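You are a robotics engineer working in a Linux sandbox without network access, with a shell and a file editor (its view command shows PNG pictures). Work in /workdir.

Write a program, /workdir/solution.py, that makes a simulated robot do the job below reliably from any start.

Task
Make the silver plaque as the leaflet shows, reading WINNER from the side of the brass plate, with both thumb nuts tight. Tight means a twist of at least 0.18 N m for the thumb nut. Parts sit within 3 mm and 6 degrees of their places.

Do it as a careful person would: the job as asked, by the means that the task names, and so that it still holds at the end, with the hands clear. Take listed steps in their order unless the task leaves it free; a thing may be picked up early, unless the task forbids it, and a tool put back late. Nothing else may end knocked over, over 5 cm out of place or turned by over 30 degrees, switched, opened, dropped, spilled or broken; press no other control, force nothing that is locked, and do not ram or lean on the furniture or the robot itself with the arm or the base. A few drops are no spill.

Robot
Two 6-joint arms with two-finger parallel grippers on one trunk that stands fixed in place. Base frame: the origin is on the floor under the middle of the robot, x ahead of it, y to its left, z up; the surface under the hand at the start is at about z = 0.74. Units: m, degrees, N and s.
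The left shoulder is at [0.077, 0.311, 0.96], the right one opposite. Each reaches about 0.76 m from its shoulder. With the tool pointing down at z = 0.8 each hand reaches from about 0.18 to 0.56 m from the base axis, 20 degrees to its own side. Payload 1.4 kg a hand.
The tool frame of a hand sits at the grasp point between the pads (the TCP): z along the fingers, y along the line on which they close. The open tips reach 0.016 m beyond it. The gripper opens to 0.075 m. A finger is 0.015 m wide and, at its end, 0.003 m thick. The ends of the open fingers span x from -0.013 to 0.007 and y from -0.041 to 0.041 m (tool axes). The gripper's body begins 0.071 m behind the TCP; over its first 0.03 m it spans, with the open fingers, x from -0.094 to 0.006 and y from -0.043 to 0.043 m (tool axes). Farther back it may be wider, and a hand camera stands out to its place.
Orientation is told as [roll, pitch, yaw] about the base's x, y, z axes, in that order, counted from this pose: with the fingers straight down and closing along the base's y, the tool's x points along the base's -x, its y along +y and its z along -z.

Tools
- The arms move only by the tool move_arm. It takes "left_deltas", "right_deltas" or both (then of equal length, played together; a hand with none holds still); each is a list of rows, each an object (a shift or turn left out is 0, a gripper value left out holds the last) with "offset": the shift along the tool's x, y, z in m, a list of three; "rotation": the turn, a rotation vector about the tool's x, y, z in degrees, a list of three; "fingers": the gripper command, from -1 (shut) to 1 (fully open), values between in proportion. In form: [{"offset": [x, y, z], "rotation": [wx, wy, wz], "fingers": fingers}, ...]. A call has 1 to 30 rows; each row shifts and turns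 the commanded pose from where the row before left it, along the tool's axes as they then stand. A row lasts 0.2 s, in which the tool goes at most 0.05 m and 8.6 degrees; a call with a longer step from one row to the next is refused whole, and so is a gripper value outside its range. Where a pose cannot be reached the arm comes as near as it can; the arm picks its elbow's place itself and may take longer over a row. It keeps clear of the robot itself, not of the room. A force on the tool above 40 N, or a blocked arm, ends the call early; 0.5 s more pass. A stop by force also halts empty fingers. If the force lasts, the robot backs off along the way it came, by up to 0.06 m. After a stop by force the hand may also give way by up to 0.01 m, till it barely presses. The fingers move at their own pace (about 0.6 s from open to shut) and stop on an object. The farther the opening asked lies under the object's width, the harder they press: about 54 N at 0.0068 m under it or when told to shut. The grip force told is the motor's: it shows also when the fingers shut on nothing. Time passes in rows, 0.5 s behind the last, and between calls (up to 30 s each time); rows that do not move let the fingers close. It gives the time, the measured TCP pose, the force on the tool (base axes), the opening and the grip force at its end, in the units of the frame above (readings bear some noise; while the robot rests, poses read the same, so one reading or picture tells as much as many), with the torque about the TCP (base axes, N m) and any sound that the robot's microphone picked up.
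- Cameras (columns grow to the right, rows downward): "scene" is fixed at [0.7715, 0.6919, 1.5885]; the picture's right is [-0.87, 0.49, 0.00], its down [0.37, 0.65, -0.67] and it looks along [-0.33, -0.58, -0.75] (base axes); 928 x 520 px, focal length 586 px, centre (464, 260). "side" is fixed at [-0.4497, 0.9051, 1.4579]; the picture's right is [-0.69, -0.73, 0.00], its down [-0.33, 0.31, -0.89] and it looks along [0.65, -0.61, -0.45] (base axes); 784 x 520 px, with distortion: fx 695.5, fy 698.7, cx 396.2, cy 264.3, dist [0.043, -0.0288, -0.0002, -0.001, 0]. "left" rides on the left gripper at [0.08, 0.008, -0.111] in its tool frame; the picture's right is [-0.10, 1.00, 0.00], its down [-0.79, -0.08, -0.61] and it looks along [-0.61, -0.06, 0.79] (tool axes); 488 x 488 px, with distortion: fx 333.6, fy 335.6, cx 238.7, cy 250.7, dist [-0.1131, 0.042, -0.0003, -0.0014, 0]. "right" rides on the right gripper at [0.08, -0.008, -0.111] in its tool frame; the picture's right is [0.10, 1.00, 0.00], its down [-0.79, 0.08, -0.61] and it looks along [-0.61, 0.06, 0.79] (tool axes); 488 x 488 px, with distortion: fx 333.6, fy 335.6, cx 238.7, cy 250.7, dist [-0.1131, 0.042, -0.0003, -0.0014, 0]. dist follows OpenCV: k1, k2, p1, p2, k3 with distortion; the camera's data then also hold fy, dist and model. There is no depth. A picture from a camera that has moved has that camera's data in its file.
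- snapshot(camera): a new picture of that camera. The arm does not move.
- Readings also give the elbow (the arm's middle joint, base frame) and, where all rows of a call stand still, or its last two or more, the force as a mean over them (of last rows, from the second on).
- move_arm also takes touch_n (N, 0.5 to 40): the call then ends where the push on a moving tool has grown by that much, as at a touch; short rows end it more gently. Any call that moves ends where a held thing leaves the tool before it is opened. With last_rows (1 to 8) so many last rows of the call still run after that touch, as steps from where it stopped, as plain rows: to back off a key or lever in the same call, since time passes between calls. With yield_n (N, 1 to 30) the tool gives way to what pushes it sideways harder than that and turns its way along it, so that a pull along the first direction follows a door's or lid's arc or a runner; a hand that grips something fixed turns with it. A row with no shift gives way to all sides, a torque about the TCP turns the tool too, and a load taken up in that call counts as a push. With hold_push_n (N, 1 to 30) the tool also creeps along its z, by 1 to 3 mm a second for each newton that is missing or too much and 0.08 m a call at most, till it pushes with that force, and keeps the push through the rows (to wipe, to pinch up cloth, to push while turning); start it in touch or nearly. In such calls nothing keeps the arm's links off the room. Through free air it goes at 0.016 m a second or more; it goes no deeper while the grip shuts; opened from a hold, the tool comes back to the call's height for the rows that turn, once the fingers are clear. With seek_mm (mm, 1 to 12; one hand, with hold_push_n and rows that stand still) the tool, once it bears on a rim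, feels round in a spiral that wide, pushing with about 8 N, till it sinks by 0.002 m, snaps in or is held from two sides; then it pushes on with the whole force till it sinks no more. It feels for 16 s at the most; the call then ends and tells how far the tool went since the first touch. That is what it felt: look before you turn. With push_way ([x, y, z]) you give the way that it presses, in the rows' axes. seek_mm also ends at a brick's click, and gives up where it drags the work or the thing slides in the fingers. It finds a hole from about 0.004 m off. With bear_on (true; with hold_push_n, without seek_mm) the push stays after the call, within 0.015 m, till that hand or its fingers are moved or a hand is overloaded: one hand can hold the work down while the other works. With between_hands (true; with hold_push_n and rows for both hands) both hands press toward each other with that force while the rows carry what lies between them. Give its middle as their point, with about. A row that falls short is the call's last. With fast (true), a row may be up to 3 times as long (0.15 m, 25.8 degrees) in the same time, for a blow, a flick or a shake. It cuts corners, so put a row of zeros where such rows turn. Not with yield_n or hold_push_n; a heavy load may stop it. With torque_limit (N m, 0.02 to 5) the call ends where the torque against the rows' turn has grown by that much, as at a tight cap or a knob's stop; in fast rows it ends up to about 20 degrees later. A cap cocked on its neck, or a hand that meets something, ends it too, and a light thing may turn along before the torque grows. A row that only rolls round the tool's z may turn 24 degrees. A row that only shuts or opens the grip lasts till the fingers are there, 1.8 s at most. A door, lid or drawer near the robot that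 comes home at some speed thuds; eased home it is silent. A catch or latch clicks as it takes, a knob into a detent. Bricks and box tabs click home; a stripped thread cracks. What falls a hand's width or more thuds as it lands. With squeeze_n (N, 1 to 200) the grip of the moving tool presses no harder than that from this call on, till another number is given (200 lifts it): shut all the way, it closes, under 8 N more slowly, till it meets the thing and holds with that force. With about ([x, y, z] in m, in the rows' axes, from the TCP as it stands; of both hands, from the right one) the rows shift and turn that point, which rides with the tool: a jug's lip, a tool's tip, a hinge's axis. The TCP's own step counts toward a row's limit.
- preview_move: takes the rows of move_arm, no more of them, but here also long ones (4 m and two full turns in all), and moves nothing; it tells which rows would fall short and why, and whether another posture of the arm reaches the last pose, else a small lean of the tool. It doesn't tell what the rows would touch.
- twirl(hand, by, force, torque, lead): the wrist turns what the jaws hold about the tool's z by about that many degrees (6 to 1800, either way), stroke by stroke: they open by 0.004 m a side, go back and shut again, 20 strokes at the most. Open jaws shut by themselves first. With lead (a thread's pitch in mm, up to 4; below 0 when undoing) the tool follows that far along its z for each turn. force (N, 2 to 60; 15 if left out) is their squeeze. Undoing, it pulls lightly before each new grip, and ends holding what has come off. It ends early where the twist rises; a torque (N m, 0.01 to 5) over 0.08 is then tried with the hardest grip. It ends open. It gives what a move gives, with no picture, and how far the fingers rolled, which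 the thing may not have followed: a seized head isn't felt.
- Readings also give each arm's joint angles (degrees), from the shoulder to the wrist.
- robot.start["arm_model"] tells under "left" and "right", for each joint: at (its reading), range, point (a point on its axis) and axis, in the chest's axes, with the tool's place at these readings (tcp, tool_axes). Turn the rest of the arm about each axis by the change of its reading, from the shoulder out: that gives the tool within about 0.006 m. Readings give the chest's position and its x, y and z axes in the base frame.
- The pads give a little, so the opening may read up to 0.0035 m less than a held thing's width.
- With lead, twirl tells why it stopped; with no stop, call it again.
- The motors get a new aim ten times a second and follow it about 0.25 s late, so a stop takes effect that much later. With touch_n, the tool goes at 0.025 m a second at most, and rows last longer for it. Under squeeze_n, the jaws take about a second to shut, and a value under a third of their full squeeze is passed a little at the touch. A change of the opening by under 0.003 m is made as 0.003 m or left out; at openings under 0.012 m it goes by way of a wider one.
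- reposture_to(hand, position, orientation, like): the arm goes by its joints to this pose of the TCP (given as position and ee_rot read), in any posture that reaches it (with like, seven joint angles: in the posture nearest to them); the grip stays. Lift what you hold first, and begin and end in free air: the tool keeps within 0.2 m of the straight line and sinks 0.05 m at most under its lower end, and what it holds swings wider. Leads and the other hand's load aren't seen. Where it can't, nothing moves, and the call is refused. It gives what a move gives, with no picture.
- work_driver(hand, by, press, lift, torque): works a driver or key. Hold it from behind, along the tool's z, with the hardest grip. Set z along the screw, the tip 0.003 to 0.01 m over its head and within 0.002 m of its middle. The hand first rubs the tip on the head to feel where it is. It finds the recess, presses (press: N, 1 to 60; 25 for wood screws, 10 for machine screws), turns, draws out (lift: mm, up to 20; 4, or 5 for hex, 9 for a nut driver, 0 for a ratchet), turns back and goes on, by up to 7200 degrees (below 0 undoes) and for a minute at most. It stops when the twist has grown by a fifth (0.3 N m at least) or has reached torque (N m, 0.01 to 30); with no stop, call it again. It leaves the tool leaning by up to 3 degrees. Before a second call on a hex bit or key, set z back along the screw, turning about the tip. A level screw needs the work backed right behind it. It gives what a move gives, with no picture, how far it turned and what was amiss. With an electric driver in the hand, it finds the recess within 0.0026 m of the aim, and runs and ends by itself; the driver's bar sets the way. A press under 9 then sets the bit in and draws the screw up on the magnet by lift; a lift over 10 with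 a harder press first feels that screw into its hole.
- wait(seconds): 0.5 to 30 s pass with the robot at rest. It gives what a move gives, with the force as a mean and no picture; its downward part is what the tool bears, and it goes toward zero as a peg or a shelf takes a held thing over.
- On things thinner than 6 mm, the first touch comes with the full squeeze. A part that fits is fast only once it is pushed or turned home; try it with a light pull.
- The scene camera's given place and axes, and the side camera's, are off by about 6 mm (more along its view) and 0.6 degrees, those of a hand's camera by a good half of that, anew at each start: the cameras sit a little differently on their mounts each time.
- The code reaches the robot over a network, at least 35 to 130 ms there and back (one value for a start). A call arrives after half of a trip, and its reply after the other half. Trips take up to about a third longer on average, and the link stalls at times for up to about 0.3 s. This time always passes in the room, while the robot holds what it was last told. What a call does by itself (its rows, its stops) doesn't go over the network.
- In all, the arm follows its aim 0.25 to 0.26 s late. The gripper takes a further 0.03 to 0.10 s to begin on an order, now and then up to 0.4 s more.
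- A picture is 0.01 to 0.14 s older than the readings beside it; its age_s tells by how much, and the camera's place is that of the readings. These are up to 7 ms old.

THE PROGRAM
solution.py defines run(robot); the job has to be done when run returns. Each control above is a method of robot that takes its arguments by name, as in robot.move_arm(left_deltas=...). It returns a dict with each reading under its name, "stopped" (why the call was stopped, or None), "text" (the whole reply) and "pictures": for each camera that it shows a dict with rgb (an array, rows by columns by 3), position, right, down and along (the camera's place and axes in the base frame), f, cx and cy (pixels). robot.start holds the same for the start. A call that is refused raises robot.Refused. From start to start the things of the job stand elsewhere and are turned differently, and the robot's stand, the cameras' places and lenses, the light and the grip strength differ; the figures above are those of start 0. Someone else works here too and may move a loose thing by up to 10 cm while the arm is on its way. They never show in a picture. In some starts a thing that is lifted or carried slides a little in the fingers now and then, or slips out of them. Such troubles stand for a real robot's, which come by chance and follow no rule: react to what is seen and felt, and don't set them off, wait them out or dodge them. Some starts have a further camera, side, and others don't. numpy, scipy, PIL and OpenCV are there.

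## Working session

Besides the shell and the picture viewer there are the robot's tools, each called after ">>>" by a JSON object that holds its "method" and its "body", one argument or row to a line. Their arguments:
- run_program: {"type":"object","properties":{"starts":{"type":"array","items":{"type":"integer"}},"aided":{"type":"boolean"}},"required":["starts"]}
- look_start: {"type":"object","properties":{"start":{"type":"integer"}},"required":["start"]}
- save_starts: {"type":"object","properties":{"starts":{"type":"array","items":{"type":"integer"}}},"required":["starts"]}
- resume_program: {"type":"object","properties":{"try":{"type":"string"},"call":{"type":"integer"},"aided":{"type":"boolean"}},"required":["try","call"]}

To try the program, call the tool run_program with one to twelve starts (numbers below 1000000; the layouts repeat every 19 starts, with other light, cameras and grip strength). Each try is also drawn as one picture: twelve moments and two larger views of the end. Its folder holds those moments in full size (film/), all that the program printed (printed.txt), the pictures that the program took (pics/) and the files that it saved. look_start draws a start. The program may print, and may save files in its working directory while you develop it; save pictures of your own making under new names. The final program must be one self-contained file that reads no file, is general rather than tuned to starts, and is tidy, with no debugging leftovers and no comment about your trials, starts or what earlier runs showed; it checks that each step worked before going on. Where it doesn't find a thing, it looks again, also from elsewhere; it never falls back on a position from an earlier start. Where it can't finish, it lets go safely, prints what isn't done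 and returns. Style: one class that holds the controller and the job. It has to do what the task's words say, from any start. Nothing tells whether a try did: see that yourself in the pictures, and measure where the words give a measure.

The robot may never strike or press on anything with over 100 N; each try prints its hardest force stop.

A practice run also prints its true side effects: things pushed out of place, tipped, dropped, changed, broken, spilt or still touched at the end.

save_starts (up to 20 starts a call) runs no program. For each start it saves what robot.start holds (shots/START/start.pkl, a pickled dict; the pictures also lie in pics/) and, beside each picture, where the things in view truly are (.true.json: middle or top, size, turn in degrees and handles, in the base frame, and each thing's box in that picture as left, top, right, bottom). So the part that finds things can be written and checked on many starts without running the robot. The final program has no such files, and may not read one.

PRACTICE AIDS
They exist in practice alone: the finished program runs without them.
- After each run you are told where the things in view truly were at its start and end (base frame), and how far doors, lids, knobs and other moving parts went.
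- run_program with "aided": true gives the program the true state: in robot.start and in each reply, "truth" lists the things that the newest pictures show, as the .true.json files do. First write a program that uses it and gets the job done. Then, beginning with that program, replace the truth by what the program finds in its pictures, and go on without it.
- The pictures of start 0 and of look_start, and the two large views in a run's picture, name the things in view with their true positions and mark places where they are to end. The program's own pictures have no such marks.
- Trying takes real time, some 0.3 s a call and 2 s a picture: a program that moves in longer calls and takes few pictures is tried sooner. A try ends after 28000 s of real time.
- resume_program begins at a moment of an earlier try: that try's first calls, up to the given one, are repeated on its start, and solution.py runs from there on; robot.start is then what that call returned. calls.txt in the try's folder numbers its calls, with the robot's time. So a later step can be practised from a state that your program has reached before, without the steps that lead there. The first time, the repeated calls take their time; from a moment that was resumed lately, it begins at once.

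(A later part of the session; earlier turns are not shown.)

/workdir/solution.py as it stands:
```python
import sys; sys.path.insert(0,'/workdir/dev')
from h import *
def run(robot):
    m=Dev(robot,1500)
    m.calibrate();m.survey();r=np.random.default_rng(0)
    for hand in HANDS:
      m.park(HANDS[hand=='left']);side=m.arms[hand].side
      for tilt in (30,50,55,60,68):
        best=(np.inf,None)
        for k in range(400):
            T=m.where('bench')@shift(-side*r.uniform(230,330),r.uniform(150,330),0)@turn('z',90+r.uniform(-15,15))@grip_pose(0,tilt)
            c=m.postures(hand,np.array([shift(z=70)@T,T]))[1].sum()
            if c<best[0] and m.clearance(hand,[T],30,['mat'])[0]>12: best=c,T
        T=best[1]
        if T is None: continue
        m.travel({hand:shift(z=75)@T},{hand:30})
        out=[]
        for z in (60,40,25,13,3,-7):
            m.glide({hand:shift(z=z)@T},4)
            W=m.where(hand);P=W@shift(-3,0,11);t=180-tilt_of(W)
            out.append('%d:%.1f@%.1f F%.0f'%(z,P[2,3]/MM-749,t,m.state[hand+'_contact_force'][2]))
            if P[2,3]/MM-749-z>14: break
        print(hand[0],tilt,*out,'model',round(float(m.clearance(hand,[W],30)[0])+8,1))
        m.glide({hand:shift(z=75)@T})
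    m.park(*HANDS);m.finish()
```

```bash
cd /workdir; wc -l src/*.py; cp tmp/final_022.py solution.py; cat src/g_hold.py
```

```text
   185 src/a_head.py
   160 src/b_shapes.py
   264 src/c_core.py
   185 src/d_vision.py
   194 src/e_find.py
   336 src/f_move.py
   197 src/g_hold.py
   431 src/h_job.py
  1952 total
    # --------------------------------------------------------------- planning

    def reach_costs(self, poses, choices):
        """How awkward each grasp of a thing is, by hand and by pose of the thing."""
        tools = poses[:, None] @ choices.poses
        costs = np.full((2, *tools.shape[:2]), np.inf)
        downward = tools[..., 2, 2] < -0.6
        for k, hand in enumerate(HANDS):
            costs[k, downward] = self.postures(hand, tools[downward])[1]
        return costs + choices.costs / 2

    def room(self, hand, tool, width, ignore):
        """The cost of a grasp for what stands near it, and the opening that suits it."""
        if not np.isfinite(self.postures(hand, np.array([shift(z=HOVER) @ tool, tool @ shift(z=-HOVER)]))[1]).all():
            return np.inf, OPEN
        ignore = [*ignore, *(name for name in self.things if self.root(name))]
        options = []
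        for side in (8.5, 6, 4, 2.5):
            clear = self.clearance(hand, [shift(z=3) @ tool], width + 2 * side, ignore, load=False)[0]
            options.append((5 * np.exp(-min(clear, side) / 2) - 0.01 * side if clear > 0.5 else np.inf,
                            width + 2 * side))
            if clear > side:
                break
        return min(options)

    def plan(self, name, goals, spots=(), choices=None, hands=HANDS):
        """The first move of the cheapest way to bring a thing to one of the goals, or None.

        The thing may be set down at spots on the way, to be taken anew or by the other hand.
        """
        choices = choices or self.things[name].model.grasps
        poses = np.array([self.where(name), *goals, *spots])
        ends = slice(1, 1 + len(goals))
        costs = self.reach_costs(poses, choices)
        costs[[hand not in hands for hand in HANDS]] = np.inf
        costs[:, ends, ~choices.fitting] = np.inf
        useful = np.flatnonzero(np.isfinite(costs).any((0, 1)))
        costs = np.float32(np.concatenate(costs[..., useful], 1))
        ignore = [name, *(other for other, thing in self.things.items() if (thing.parent, thing.kind) == (name, 'nut'))]
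        openings = {}
        for _ in range(400 * bool(len(useful))):
            ahead = np.full(len(poses), np.inf, np.float32)
            ahead[ends] = 0
            for _ in range(4 if len(spots) else 1):
                onward = (costs + ahead[:, None]).min(0)
                ahead[ends.stop:] = REGRASP + (costs[ends.stop:] + onward).min(1, initial=np.inf)
            onward = (costs + ahead[:, None]).min(0)
            total = (costs[0] + onward).min()
            if not np.isfinite(total):
                break
            way = [(0, (costs[0] + onward).argmin())]
            for _ in range(5):
                place = (costs[:, way[-1][1]] + ahead).argmin()
                way.append((place, way[-1][1]))
                if place < ends.stop:
                    break
                way.append((place, (costs[place] + onward).argmin()))
            fresh = [case for case in way if case not in openings]
            for place, column in fresh:
                hand, k = HANDS[column // len(useful)], useful[column % len(useful)]
                tool = poses[place] @ choices.poses[k]
                cost, openings[place, column] = self.room(hand, tool, choices.widths[k], ignore)
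                costs[place, column] += cost
            if not fresh:
                place, column = way[1]
                k = useful[column % len(useful)]
                return SimpleNamespace(hand=HANDS[column // len(useful)], grasp=choices.poses[k], cost=total,
                                       width=choices.widths[k], place=place - 1, final=place < ends.stop,
                                       opening=openings[way[0]], release=openings[way[1]])
        return None

    def free_spots(self, name):
        """Poses on the bench in which a small part could be set down."""
        shape = self.things[name].model
        grid = np.array([(x, y, 10, 1 / MM) for x in range(-330, 331, 30) for y in range(-75, 196, 30)]) * MM
        others = [other for other in self.things if other not in (name, 'mat') and not self.root(other)]
        planes = self.planes(others, 'bench')
        room = np.min([(planes @ (grid + [0, 0, z * MM, 0]).T).max(1).min(0) for z in (0, 15)], 0)
        turns = [turn('z', yaw) @ rest for rest in shape.rests for yaw in range(0, 360, 45)]
        turns = [shift(z=-carry(pose, shape.points)[:, 2].min() / MM) @ pose for pose in turns]
        return np.array([shift(x / MM, y / MM) @ pose for x, y, _, _ in grid[room > 0.038] for pose in turns])

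    # --------------------------------------------------------------- handling

    def gripping(self, hand, width):
        """Whether the fingers press on something of about that width."""
        return abs(self.arms[hand].opening - width + 1) < 3.5 and self.state[f'{hand}_finger_force'] > 5

    def grip(self, name, moves, squeeze):
        """Shuts the hands on a thing; False if it is no longer there or is not caught."""
        def tools(back):
            return {move.hand: self.where(name) @ move.grasp @ shift(z=-back) for move in moves}

        openings = {move.hand: move.opening for move in moves}
        self.park(*[hand for hand in HANDS if hand not in openings])
        for hand in openings:
            self.anchor(hand, self.arms[hand].aim)
        self.travel(tools(HOVER), openings)
        for _ in range(3):
            if not any([self.look(hand).get(name) for hand in openings]) or name not in self.things:
                return False
            if all(np.linalg.norm(gap(self.where(hand), pose)[:2]) < 5 * MM for hand, pose in tools(HOVER).items()):
                break
            self.glide(tools(HOVER))
        if self.glide(tools(0)) and self.settle(tools(0), 1.5):
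            self.fingers(dict.fromkeys(openings, 0), squeeze_n=squeeze)
            if all(self.gripping(move.hand, move.width) for move in moves):
                return True
        self.let_go(openings)
        self.loosen(name, spread([2, 2, 0.2], [0.3, 0.3, 2]))
        return False

    def let_go(self, openings):
        """Takes the strain off the hands, opens them and draws them back along their fingers."""
        for hand in openings:
            self.arms[hand].weight, self.arms[hand].trim = 0, np.zeros(2)
        self.play({hand: [self.arms[hand].q] for hand in openings})
        self.fingers(openings, squeeze_n=200)
        self.glide({hand: self.where(hand) @ shift(z=-HOVER) for hand in openings}, 8)

    def caught(self, name, move):
        """The tool's pose on a thing that the fingers have centred and squared between them."""
        x, _, z = gap(move.grasp, self.relative(name, move.hand)[0])[:3] / MM
        return move.grasp @ shift(x, 0, z)

    def take(self, name, move):
        """Picks a thing up; from then on it rides on the hand."""
        if not self.grip(name, [move], self.things[name].model.squeeze):
            return False
        arm, thing = self.arms[move.hand], self.things[name]
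        thing.origin = self.where(name)
        self.attach(name, move.hand, spread([0.7, 0.5, 0.5], [0.7, 1, 0.7]), inv(self.caught(name, move)))
        arm.weight, arm.width, arm.release = thing.model.weight, move.width, move.opening
        return self.bring(name, shift(z=HOVER) @ self.where(name))

    def holder(self, name, pose):
        """The hand that holds a thing, with the tool's pose that gives the thing this pose."""
        thing = self.things[name]
        return {thing.parent: pose @ inv(thing.local)}

    def bring(self, name, pose, pace=6, **options):
        """Moves a held thing straight to a pose; False if the arm was stopped or the thing has left it."""
        hand = self.things[name].parent
        return self.glide(self.holder(name, pose), pace, **options) and self.gripping(hand, self.arms[hand].width)

    def convey(self, name, pose):
        """Takes a held thing round all obstacles to hover over a pose; False if it does not arrive in the hand."""
        hand = self.things[name].parent
        return self.travel(self.holder(name, shift(z=HOVER) @ pose)) and self.gripping(hand, self.arms[hand].width)

    def leave(self, name, parent, opening, sigma):
        """Lets go of a held thing where it is."""
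        hand = self.things[name].parent
        self.attach(name, parent, sigma)
        self.let_go({hand: opening})
        return self.look(hand).get(name)


    def drag(self, name):
        """Draws a part that cannot be gripped where it lies to a better place, with the shut fingertips on its top."""
        middle, outline = self.middle(name), carry(self.where(name), self.things[name].model.points)
        hand = min(HANDS, key=lambda side: np.linalg.norm(middle - self.arms[side].shape.foot))
        planes = self.planes([other for other in self.things if other != name and not self.root(other)])

        def drawback(way):
            points = np.vstack([outline + way * share + [0, 0, 2 * MM] for share in (0.3, 0.6, 0.9, 1.2)])
            hits = ((planes[..., :3] @ points.T + planes[..., 3:]).max(1) < 0).sum()
            drop = np.ptp(self.ground([middle, middle + way]))
            return hits / 200 + 3 * drop + abs(np.linalg.norm(middle + way - self.arms[hand].shape.foot) - 0.45)

        way = min(np.pad(circle(60, sides=24), ((0, 0), (0, 1))) * MM, key=drawback)
        top = shift(*middle[:2] / MM, outline[:, 2].max() / MM + 2)
        angles = self.random.uniform([-60, 0, -115], [60, 60, 115], (1500, 3))
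        poses = np.array([top @ turn('z', yaw) @ turn('y', -tilt) @ DOWN @ turn('z', roll) @ shift(2, 0, -15)
                          for yaw, tilt, roll in angles])
        costs = self.postures(hand, shift(z=HOVER) @ poses)[1] + self.postures(hand, poses)[1] + angles[:, 1] / 40
        for k in np.argsort(costs)[:min(200, np.isfinite(costs).sum())]:
            stations = [shift(*way / MM * share) @ poses[k] for share in np.linspace(0, 1, 13)]
            if self.clearance(hand, stations[::4], 0, [name]).min() > 4:
                break
        else:
            return
        self.say('RECOVER drag', name, hand, angles[k], costs[k], way / MM)
        grasp = inv(self.where(name)) @ poses[k]
        self.park(HANDS[hand == 'left'])
        self.anchor(hand, self.arms[hand].aim)
        self.travel({hand: shift(z=HOVER) @ poses[k]}, {hand: 2})
        if not self.look(hand).get(name):
            return
        start = self.where(name) @ grasp
        if self.glide({hand: shift(z=8) @ start}) and self.settle({hand: shift(z=8) @ start}, 1.5) \
                and self.glide({hand: start}, 3, press=1):
            self.say('   on', (self.where(hand) - start)[:3, 3] / MM, self.state[f'{hand}_contact_force'])
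            self.sweep({hand: [shift(*way / MM * share) @ start for share in np.linspace(0, 1, 13)]}, press=2)
            self.say('   to', (self.where(hand) - start)[:3, 3] / MM, self.state[f'{hand}_contact_force'])
            self.attach(name, None, spread(5, 5), shift(*way / MM) @ self.where(name))
        self.glide({hand: shift(z=HOVER) @ self.where(hand)})
```

```bash
cd /workdir; cat src/a_head.py src/b_shapes.py
```

```text
"""Builds the silver WINNER plaque.

The hand cameras track the parts by their edges. One Kalman filter holds the
poses of all parts together with the errors of both arms, so that the arms are
calibrated as they work. The base is lifted onto the strip rest, where the
hands reach it from straight above, and is carried home when it is finished.

Shapes are written in millimetres and degrees; poses are 4x4 matrices in metres.
A part's x runs the way that the plaque is read, its y up the letters.
"""
from contextlib import suppress
from functools import partial
from itertools import product
from types import SimpleNamespace

import cv2
import numpy as np
from scipy.spatial import ConvexHull
from scipy.spatial.transform import Rotation

MM, DEG = 1e-3, np.pi / 180
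HANDS = ('left', 'right')
JOINTS = [0, 1, 3, 4, 5, 6]
UPRIGHT = np.array([0, 0, 0, 0, 90 * DEG, 0])
DOWN = np.diag([-1.0, 1, -1, 1])
TABLE = 0.74
OPEN = 75
LAG = np.array([0.28, 0.8, 0.7, 0.5, 0.45, 0.35]) * DEG
STIFFNESS = np.array([80, 80, 80, 13, 13, 13])
STUD, PITCH, STRIP = 168, 35, 8
ENDS = (-1, 1)
STRIPS = ('backing', 'window')
BIG = (*STRIPS, 'base')
HOVER, REGRASP, TRIES = 32, 4, 6
HOME, FAR, NEAR = 171, 72, -12
TILES = {1: 'W', 2: 'I', 3: 'N', 4: 'N', 5: 'E', 6: 'R', 0: 'star', 7: 'star'}
NUT_GRIP, TWIST = 12, 0.45
RED, SILVER, BLUE, INK, BRASS, WOOD, ANY = range(7)


def shift(x=0, y=0, z=0):
    """A translation by millimetres."""
    pose = np.eye(4)
    pose[:3, 3] = x * MM, y * MM, z * MM
    return pose


def step(six):
    """The pose of a translation (m) and a rotation vector (rad)."""
    pose = np.eye(4)
    pose[:3, :3] = cv2.Rodrigues(np.array(six[3:], float))[0]
    pose[:3, 3] = six[:3]
    return pose


def turn(axis, degrees):
    """A rotation about 'x', 'y' or 'z'."""
    return step(np.eye(6)[3 + 'xyz'.index(axis)] * degrees * DEG)


def inv(pose):
    return np.linalg.inv(pose)


def gap(start, end):
    """The six numbers for which start @ step(six) is end."""
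    pose = inv(start) @ end
    return np.r_[pose[:3, 3], cv2.Rodrigues(pose[:3, :3].copy())[0].ravel()]


def level(pose, height):
    """The pose laid flat, at a height in millimetres."""
    return shift(*pose[:2, 3] / MM, height) @ turn('z', np.arctan2(pose[1, 0], pose[0, 0]) / DEG)


def adjoint(pose):
    """Maps a small step of a frame to that of a frame fixed to it at pose."""
    matrix = np.zeros((6, 6))
    matrix[:3, :3] = matrix[3:, 3:] = pose[:3, :3].T
    matrix[:3, 3:] = pose[:3, :3].T @ np.cross(np.eye(3), pose[:3, 3]).T
    return matrix


def spread(millimetres, degrees):
    """Standard deviations of a pose; each argument is one number or three."""
    return np.r_[np.ones(3) * millimetres * MM, np.ones(3) * degrees * DEG]


def turned(sigma, pose):
    """The covariance, in a pose's own axes, of deviations along its parent's axes."""
    axes = np.kron(np.eye(2), pose[:3, :3])
    return axes.T * sigma ** 2 @ axes


def carry(pose, points):
    return points @ np.swapaxes(pose[..., :3, :3], -1, -2) + pose[..., None, :3, 3]


def unit(vectors):
    return vectors / (np.linalg.norm(vectors, axis=-1, keepdims=True) + 1e-12)


def tilt_of(pose):
    """The angle in degrees between a pose's z and that of its parent."""
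    return np.arccos(np.clip(pose[..., 2, 2], -1, 1)) / DEG


def lookup(image, pixels):
    """The image's values at an array of pixel positions."""
    pixels = np.asarray(pixels, np.float32)
    rows = pixels.reshape(-1, pixels.shape[-2], 2)
    values = cv2.remap(image, rows, None, cv2.INTER_LINEAR, borderMode=cv2.BORDER_REPLICATE)
    return values.reshape(pixels.shape[:-1] + image.shape[2:])


def oblong(length, width, x=0, y=0, radius=0):
    corners = np.array([[1, -1], [1, 1], [-1, 1], [-1, -1]]) * [length / 2 - radius, width / 2 - radius]
    if radius:
        angles = (np.arange(4)[:, None] + np.linspace(-1, 0, 4)) * np.pi / 2
        corners = corners[:, None] + radius * np.stack([np.cos(angles), np.sin(angles)], -1)
    return corners.reshape(-1, 2) + [x, y]


def circle(radius, x=0, sides=16):
    """A polygon whose sides touch the circle."""
    angles = np.arange(sides) * 2 * np.pi / sides
    return radius / np.cos(np.pi / sides) * np.c_[np.cos(angles), np.sin(angles)] + [x, 0]


def edge(start, end, colour, spacing=3, seen=(0, 0, 0), unseen=(0, 0, 0), radius=0):
    """Samples of a straight edge that has the colour on its left.

    A row holds point, direction, the normal of a face that has to be seen, that of
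    one that has to be unseen, the radius to which the edge is rounded, and colour.
    """
    start, end = np.array(start, float), np.array(end, float)
    count = max(1, round(np.linalg.norm(end - start) / spacing))
    return np.array([[*(start + (end - start) * (k + 0.5) / count) * MM, *unit(end - start),
                      *seen, *unseen, radius * MM, colour] for k in range(count)])


def rim(outline, z, colour, spacing=3, hole=False, facing=1, radius=0):
    """Samples round a level face; a rounded rim shows only against what is behind it."""
    points = np.c_[outline, np.full(len(outline), z)][::-facing if hole else facing]
    return np.vstack([
        edge(a, b, colour, spacing, (0, 0, facing), np.cross(unit(b - a), (0, 0, bool(radius))), radius)
        for a, b in zip(points, np.roll(points, -1, 0))])


def flanks(outline, height):
    """Samples round the upright faces of a block, for views that show little of its top."""
    samples = []
    for a, b in zip(outline, np.roll(outline, -1, 0)):
        corners = [(*a, 0), (*b, 0), (*b, height), (*a, height)]
        normal = np.cross(unit(np.r_[b - a, 0]), (0, 0, 1))
        samples += [edge(corners[k - 1], corners[k], ANY, 2.5, normal, (0, 0, 1) - 0.58 * normal) for k in range(4)]
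    return np.vstack(samples)


def barrel(x, radius, bottom, top, colour):
    """Samples of both outlines of an upright cylinder."""
    ends = [(x, 0, bottom), (x, 0, top)]
    return np.vstack([edge(*ends[::way], colour, 2, radius=radius) for way in (1, -1)])


def solid(corners):
    """The convex hull of the corners, as ten planes with outward normals."""
    planes = np.unique(ConvexHull(np.array(corners) * MM).equations.round(6), axis=0)
    return np.vstack([planes, np.tile([0, 0, 0, -1.0], (10 - len(planes), 1))])


def prism(outline, bottom, top):
    return solid([(x, y, z) for x, y in outline for z in (bottom, top)])


def cloud(outline, bottom, top, count=1):
    """Points round the lower and upper face of a prism."""
    ring = np.vstack([np.linspace(a, b, count, endpoint=False) for a, b in zip(outline, np.roll(outline, -1, 0))])
    return np.array([(x, y, z) for x, y in ring for z in (bottom, top)]) * MM


def model(edges=(), solids=(), **more):
    return SimpleNamespace(edges=np.vstack([np.zeros((0, 14)), *edges]),
                           solids=np.array(solids).reshape(-1, 10, 4), **more)


STROKES = {
    'W': [[(-9, 10), (-4.5, -10), (0, 4), (4.5, -10), (9, 10)]],
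    'I': [[(0, -10), (0, 10)], [(-4, 10), (4, 10)], [(-4, -10), (4, -10)]],
    'N': [[(-7, -10), (-7, 10), (7, -10), (7, 10)]],
    'E': [[(7, 10), (-6, 10), (-6, -10), (7, -10)], [(-6, 0), (4, 0)]],
    'R': [[(-6.5, -10), (-6.5, 10), (3, 10), (6.5, 7.5), (6.5, 2.5), (3, 0), (-6.5, 0)], [(0.5, 0), (7, -10)]],
    'T': [[(-8, 10), (8, 10)], [(0, 10), (0, -10)]],
    'L': [[(-6, 10), (-6, -10), (7, -10)]],
    'star': [],
}
TILE_GRID = np.array(list(product(np.linspace(-11, 11, 19), np.linspace(-13, 13, 23), [20]))) * MM
# Height, rear edge, front edge and thickness of a finger, from its tip to its root.
FINGER = np.array([(16, -7.5, 3, 2.5), (7, -14, 7, 4.2), (-12, -25, 8.5, 7.5), (-51, -49, 11.5, 24),
                   (-71, -55, 12, 24)])
TIP_CORNERS = np.array([(-7.5, 0, 16), (3, 0, 16)]) * MM
PALM = [(oblong(106, 112, -41), -111, -69), (oblong(84, 84, -44.5), -200, -111), (oblong(30, 40, 86), -135, -103)]


def grip_pose(yaw, tilt):
    """The tool's pose with the middle of its pads at the origin; at zero it points down and closes along y."""
    return turn('z', yaw) @ turn('y', -tilt) @ DOWN @ shift(3, 0, -11)


def low_grip(x, height, yaw, tilt):
    """A grip whose lowest fingertip corner is at that height."""
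    pose = grip_pose(yaw, tilt)
    return shift(x, 0, height) @ shift(z=-carry(pose, TIP_CORNERS)[:, 2].min() / MM) @ pose


def grasps(cases):
    """Gathers cases of the tool's pose, the width, a cost and whether the part can be fitted when held so."""
    return SimpleNamespace(**dict(zip(('poses', 'widths', 'costs', 'fitting'), map(np.array, zip(*cases)))))


def all_round(widths, height, lean):
    """Grasps from every side of a small part, for its width at each yaw."""
    return grasps((shift(z=height) @ grip_pose(yaw, tilt), width, min(abs(tilt), 60) / 40,
                   abs(tilt) <= lean and width == widths[0])
                  for yaw, width in widths.items()
                  for tilt in (*range(-140, 141, 10), -160, -135, -45, 45, 135, 160, 180))


def post_grasps(x, height, width):
    """Grasps of an upright round part of the base."""
    return grasps((low_grip(x, height, yaw, tilt), width, abs(tilt) / 60, True)
                  for yaw in range(0, 360, 10) for tilt in range(-50, 51, 5))


def tile_model(kind):
    """A blue tile with a raised sign, and the sign's pattern on TILE_GRID."""
    image = np.zeros((400, 400), np.uint8)
    for stroke in STROKES[kind]:
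        cv2.polylines(image, [np.int32(np.round(np.array(stroke) * 10 + 200))], False, 1, 42)
    if kind == 'star':
        points = circle(1, sides=12)[:, ::-1] * np.tile([[12.4], [6]], (6, 1))
        cv2.fillPoly(image, [np.int32(np.round(points * 10 + 200))], 1)
    edges = [rim(oblong(26, 30), 16, BLUE, 2.5), flanks(oblong(26, 30), 16)]
    for contour in cv2.findContours(image, cv2.RETR_LIST, cv2.CHAIN_APPROX_NONE)[0]:
        outline = cv2.approxPolyDP(contour, 1.5, True)[::-1, 0] / 10 - 20
        edges.append(rim(outline, 20, INK, 2.5))
    pattern = lookup(cv2.GaussianBlur(np.float32(image), (0, 0), 7), TILE_GRID[:, :2] / MM * 10 + 200)
    return model(edges, [prism(oblong(26, 30), 0, 16), prism(oblong(21, 24), 16, 20)],
                 points=cloud(oblong(26, 30), 0, 16), middle=np.array([0, 0, 10 * MM]), rests=[np.eye(4)],
                 pattern=unit(pattern - pattern.mean()), squeeze=20, weight=0.1,
                 grasps=all_round({0: 30, 90: 26, 180: 30, 270: 26}, 13, 30))


def strip_grasps(end, width):
    """Grasps across a strip near one of its ends, with the hand well clear of the middle."""
    cases = [(low_grip(end * x, 1.7, yaw, tilt), width, ((x - 140) / 40) ** 2 + (tilt / 40) ** 2, True)
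             for x in range(90, 151, 10) for yaw in (0, 180) for tilt in range(-45, 46, 5)]
    return grasps(case for case in cases if (end * carry(case[0], PALM_POINTS)[:, 0] > 0.02).all())


def strip_model(length, width, colour, windows, weight):
    edges = [rim(oblong(length, width, radius=5), STRIP, colour, 7)]
    edges += [rim(circle(4.35, x), STRIP, colour, hole=True) for x in (-STUD, STUD)]
    edges += [rim(oblong(27, 31, (k - 3.5) * PITCH), STRIP, colour, 7, hole=True) for k in range(windows)]
    return model(edges, [prism(oblong(length, width), 0, STRIP)], weight=weight,
                 handles={end: strip_grasps(end, width) for end in ENDS})


def base_model(*strips):
    """The base with these strips on it; the origin lies on the wood, midway between the studs."""
    level = STRIP * len(strips)
    edges = [rim(oblong(381.4, 91.6, y=-14), -4, WOOD, 7, radius=4)]
    foot = np.c_[oblong(381.4, 91.6, y=-14), np.full(4, -18)]
    edges += [edge(a, b, WOOD, 7, np.cross(unit(b - a), (0, 0, 1)), (0, 0, -1), 3.5)
              for a, b in zip(foot, np.roll(foot, -1, 0))]
    edges += [barrel(x, 3.8, level + 2, 24, BRASS) for x in (-STUD, STUD)]
    solids = [prism(oblong(390, 100, y=-14), -22, 0)] + [prism(circle(4, x, 8), 0, 28) for x in (-STUD, STUD)]
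    for k, strip in enumerate(strips):
        edges.append(strip.edges + np.eye(14)[2] * k * STRIP * MM)
        solids.append(strip.solids[0] @ shift(z=-k * STRIP))
    return model(edges, solids, weight=8,
                 handles={end: post_grasps(end * STUD, max(3, level + 1.5), 8) for end in ENDS})


def nut_model():
    edges = [rim(circle(13.7, sides=24), 22, ANY), rim(circle(4.2), 22, ANY, hole=True),
             rim(circle(13.7, sides=24), 10, ANY, facing=-1), rim(circle(9), 0, ANY, facing=-1),
             rim(circle(4.2), 0, ANY, hole=True, facing=-1),
             rim(circle(13.7, sides=24), 10, ANY), rim(circle(9), 0, ANY),
             rim(circle(13.7, sides=24), 22, ANY, facing=-1),
             barrel(0, 13.7, 11, 21, ANY), barrel(0, 9, 1, 9, ANY)]
    return model(edges, [prism(circle(12.8, sides=8), 10, 22), prism(circle(8.4, sides=8), 0, 10)],
                 points=np.vstack([cloud(circle(13.6, sides=12), 10, 22), cloud(circle(9, sides=12), 0, 10)]),
                 middle=np.array([0, 0, 14 * MM]), rests=[turn('y', tilt) for tilt in (0, 90, 180)],
                 squeeze=30, weight=0.4, grasps=all_round(dict.fromkeys(range(0, 360, 30), 27), NUT_GRIP, 0))


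def finger_points(side, heights, count=2):
    sections = [[np.interp(-z, -FINGER[:, 0], column) for column in FINGER.T] for z in heights]
    return np.array([(x, side * y, z) for z, rear, front, thick in sections
                     for x in np.linspace(rear, front, count) for y in (0, thick)])


def jaws_model():
    """The outlines of the open fingers as the hand's own camera sees them."""
    edges = []
    for side in (-1, 1):
        line = [(-39, 0, -35), (-25, 0, -12), (-14, 0, 7), (-7.5, 0, 16), (3, 0, 16),
                (3, 1.9, 16), (3.3, 3, 14.5), (6, 4.2, 7), (6, 7.5, -12), (6, 17, -35)]
        line = (np.array(line) + [0, OPEN / 2, 0]) * [1, side, 1]
        edges += [edge(a, b, ANY, 2) for a, b in zip(line, line[1:])]
    return model(edges)


FINGER_POINTS = finger_points(1, (16, 11, 6, 0, -8, -18, -32, -51), 5) * MM
PALM_POINTS = np.vstack([cloud(*part, 4) for part in PALM])
TILE_TURNS = np.array(
    [turn('z', yaw) for yaw in range(0, 360, 8)]
    + [turn('z', way) @ turn('x', 24) @ turn('z', yaw) for way in range(0, 360, 45) for yaw in range(0, 360, 10)]
    + [turn('z', way) @ turn('x', 90) @ turn('z', yaw) for way in range(0, 360, 12) for yaw in range(0, 360, 90)])
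NUT_TURNS = np.array([np.eye(4), turn('y', 180)]
                     + [turn('z', way) @ turn('y', tilt) for way in range(0, 360, 24) for tilt in (65, 90)])
NUT_HANDLES = {end: post_grasps(end * STUD, 25, 27) for end in ENDS}
SPIRAL = [shift(radius * np.cos(k * np.pi / 3), radius * np.sin(k * np.pi / 3), 4 - k / 5)
          for k, radius in enumerate(np.interp(range(21), (0, 6, 15, 20), (1.5, 4, 4, 0)))]
# A dipped tile's way into the window's corner: inset, height, lean and press, row by row.
SLIDE = np.vstack([np.linspace((2, -4, 7, 0.5), (-4.5, -4, 7, 0.9), 6),
                   np.linspace((-4, -4, 6, 1), (-3, -6, 0, 1.5), 5),
                   np.linspace((-2, -7, 0, 1.5), (0, -8, 0, 1.5), 3)])
SLACK = spread(0.5, 0.12)
# How far outside its true place an edge shows, and how unsure it is, in pixels and by colour.
EDGE_BLOOM = np.array([0.2, 0.27, 0, 0.2, 0, 0, 0])
EDGE_NOISE = np.array([0.3, 0.3, 0.3, 0.3, 0.5, 0.8, 0.3])
MODELS = {kind: tile_model(kind) for kind in STROKES}
MODELS.update(
    nut=nut_model(), jaws=jaws_model(), camera=model(),
    backing=strip_model(376, 58, RED, 0, 0.5), window=strip_model(368, 50, SILVER, 8, 0.3),
    rest=model(solids=[prism(bar, 0, 12) for bar in (oblong(12, 150, -147), oblong(12, 150, 147), oblong(294, 12))]),
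    mat=model(solids=[prism(oblong(720, 560, y=175), -9, 0), prism(oblong(1800, 800, y=280), -40, -9)]),
    leaflet=model(solids=[solid([(x, y, z) for x in (-212, 212) for y, z in ((252, 0), (445, 268), (460, 0))])]),
    palm=model(solids=[prism(*part) for part in PALM[:2]]), guard=model(solids=[prism(oblong(230, 130), -290, -65)]))
MODELS.update({f'base {count}': base_model(*[MODELS[name] for name in STRIPS[:count]]) for count in range(3)})
MODELS.update({f'finger {side}': model(solids=[solid(finger_points(side, FINGER[k:k + 2, 0])) for k in range(4)])
               for side in (-1, 1)})
```

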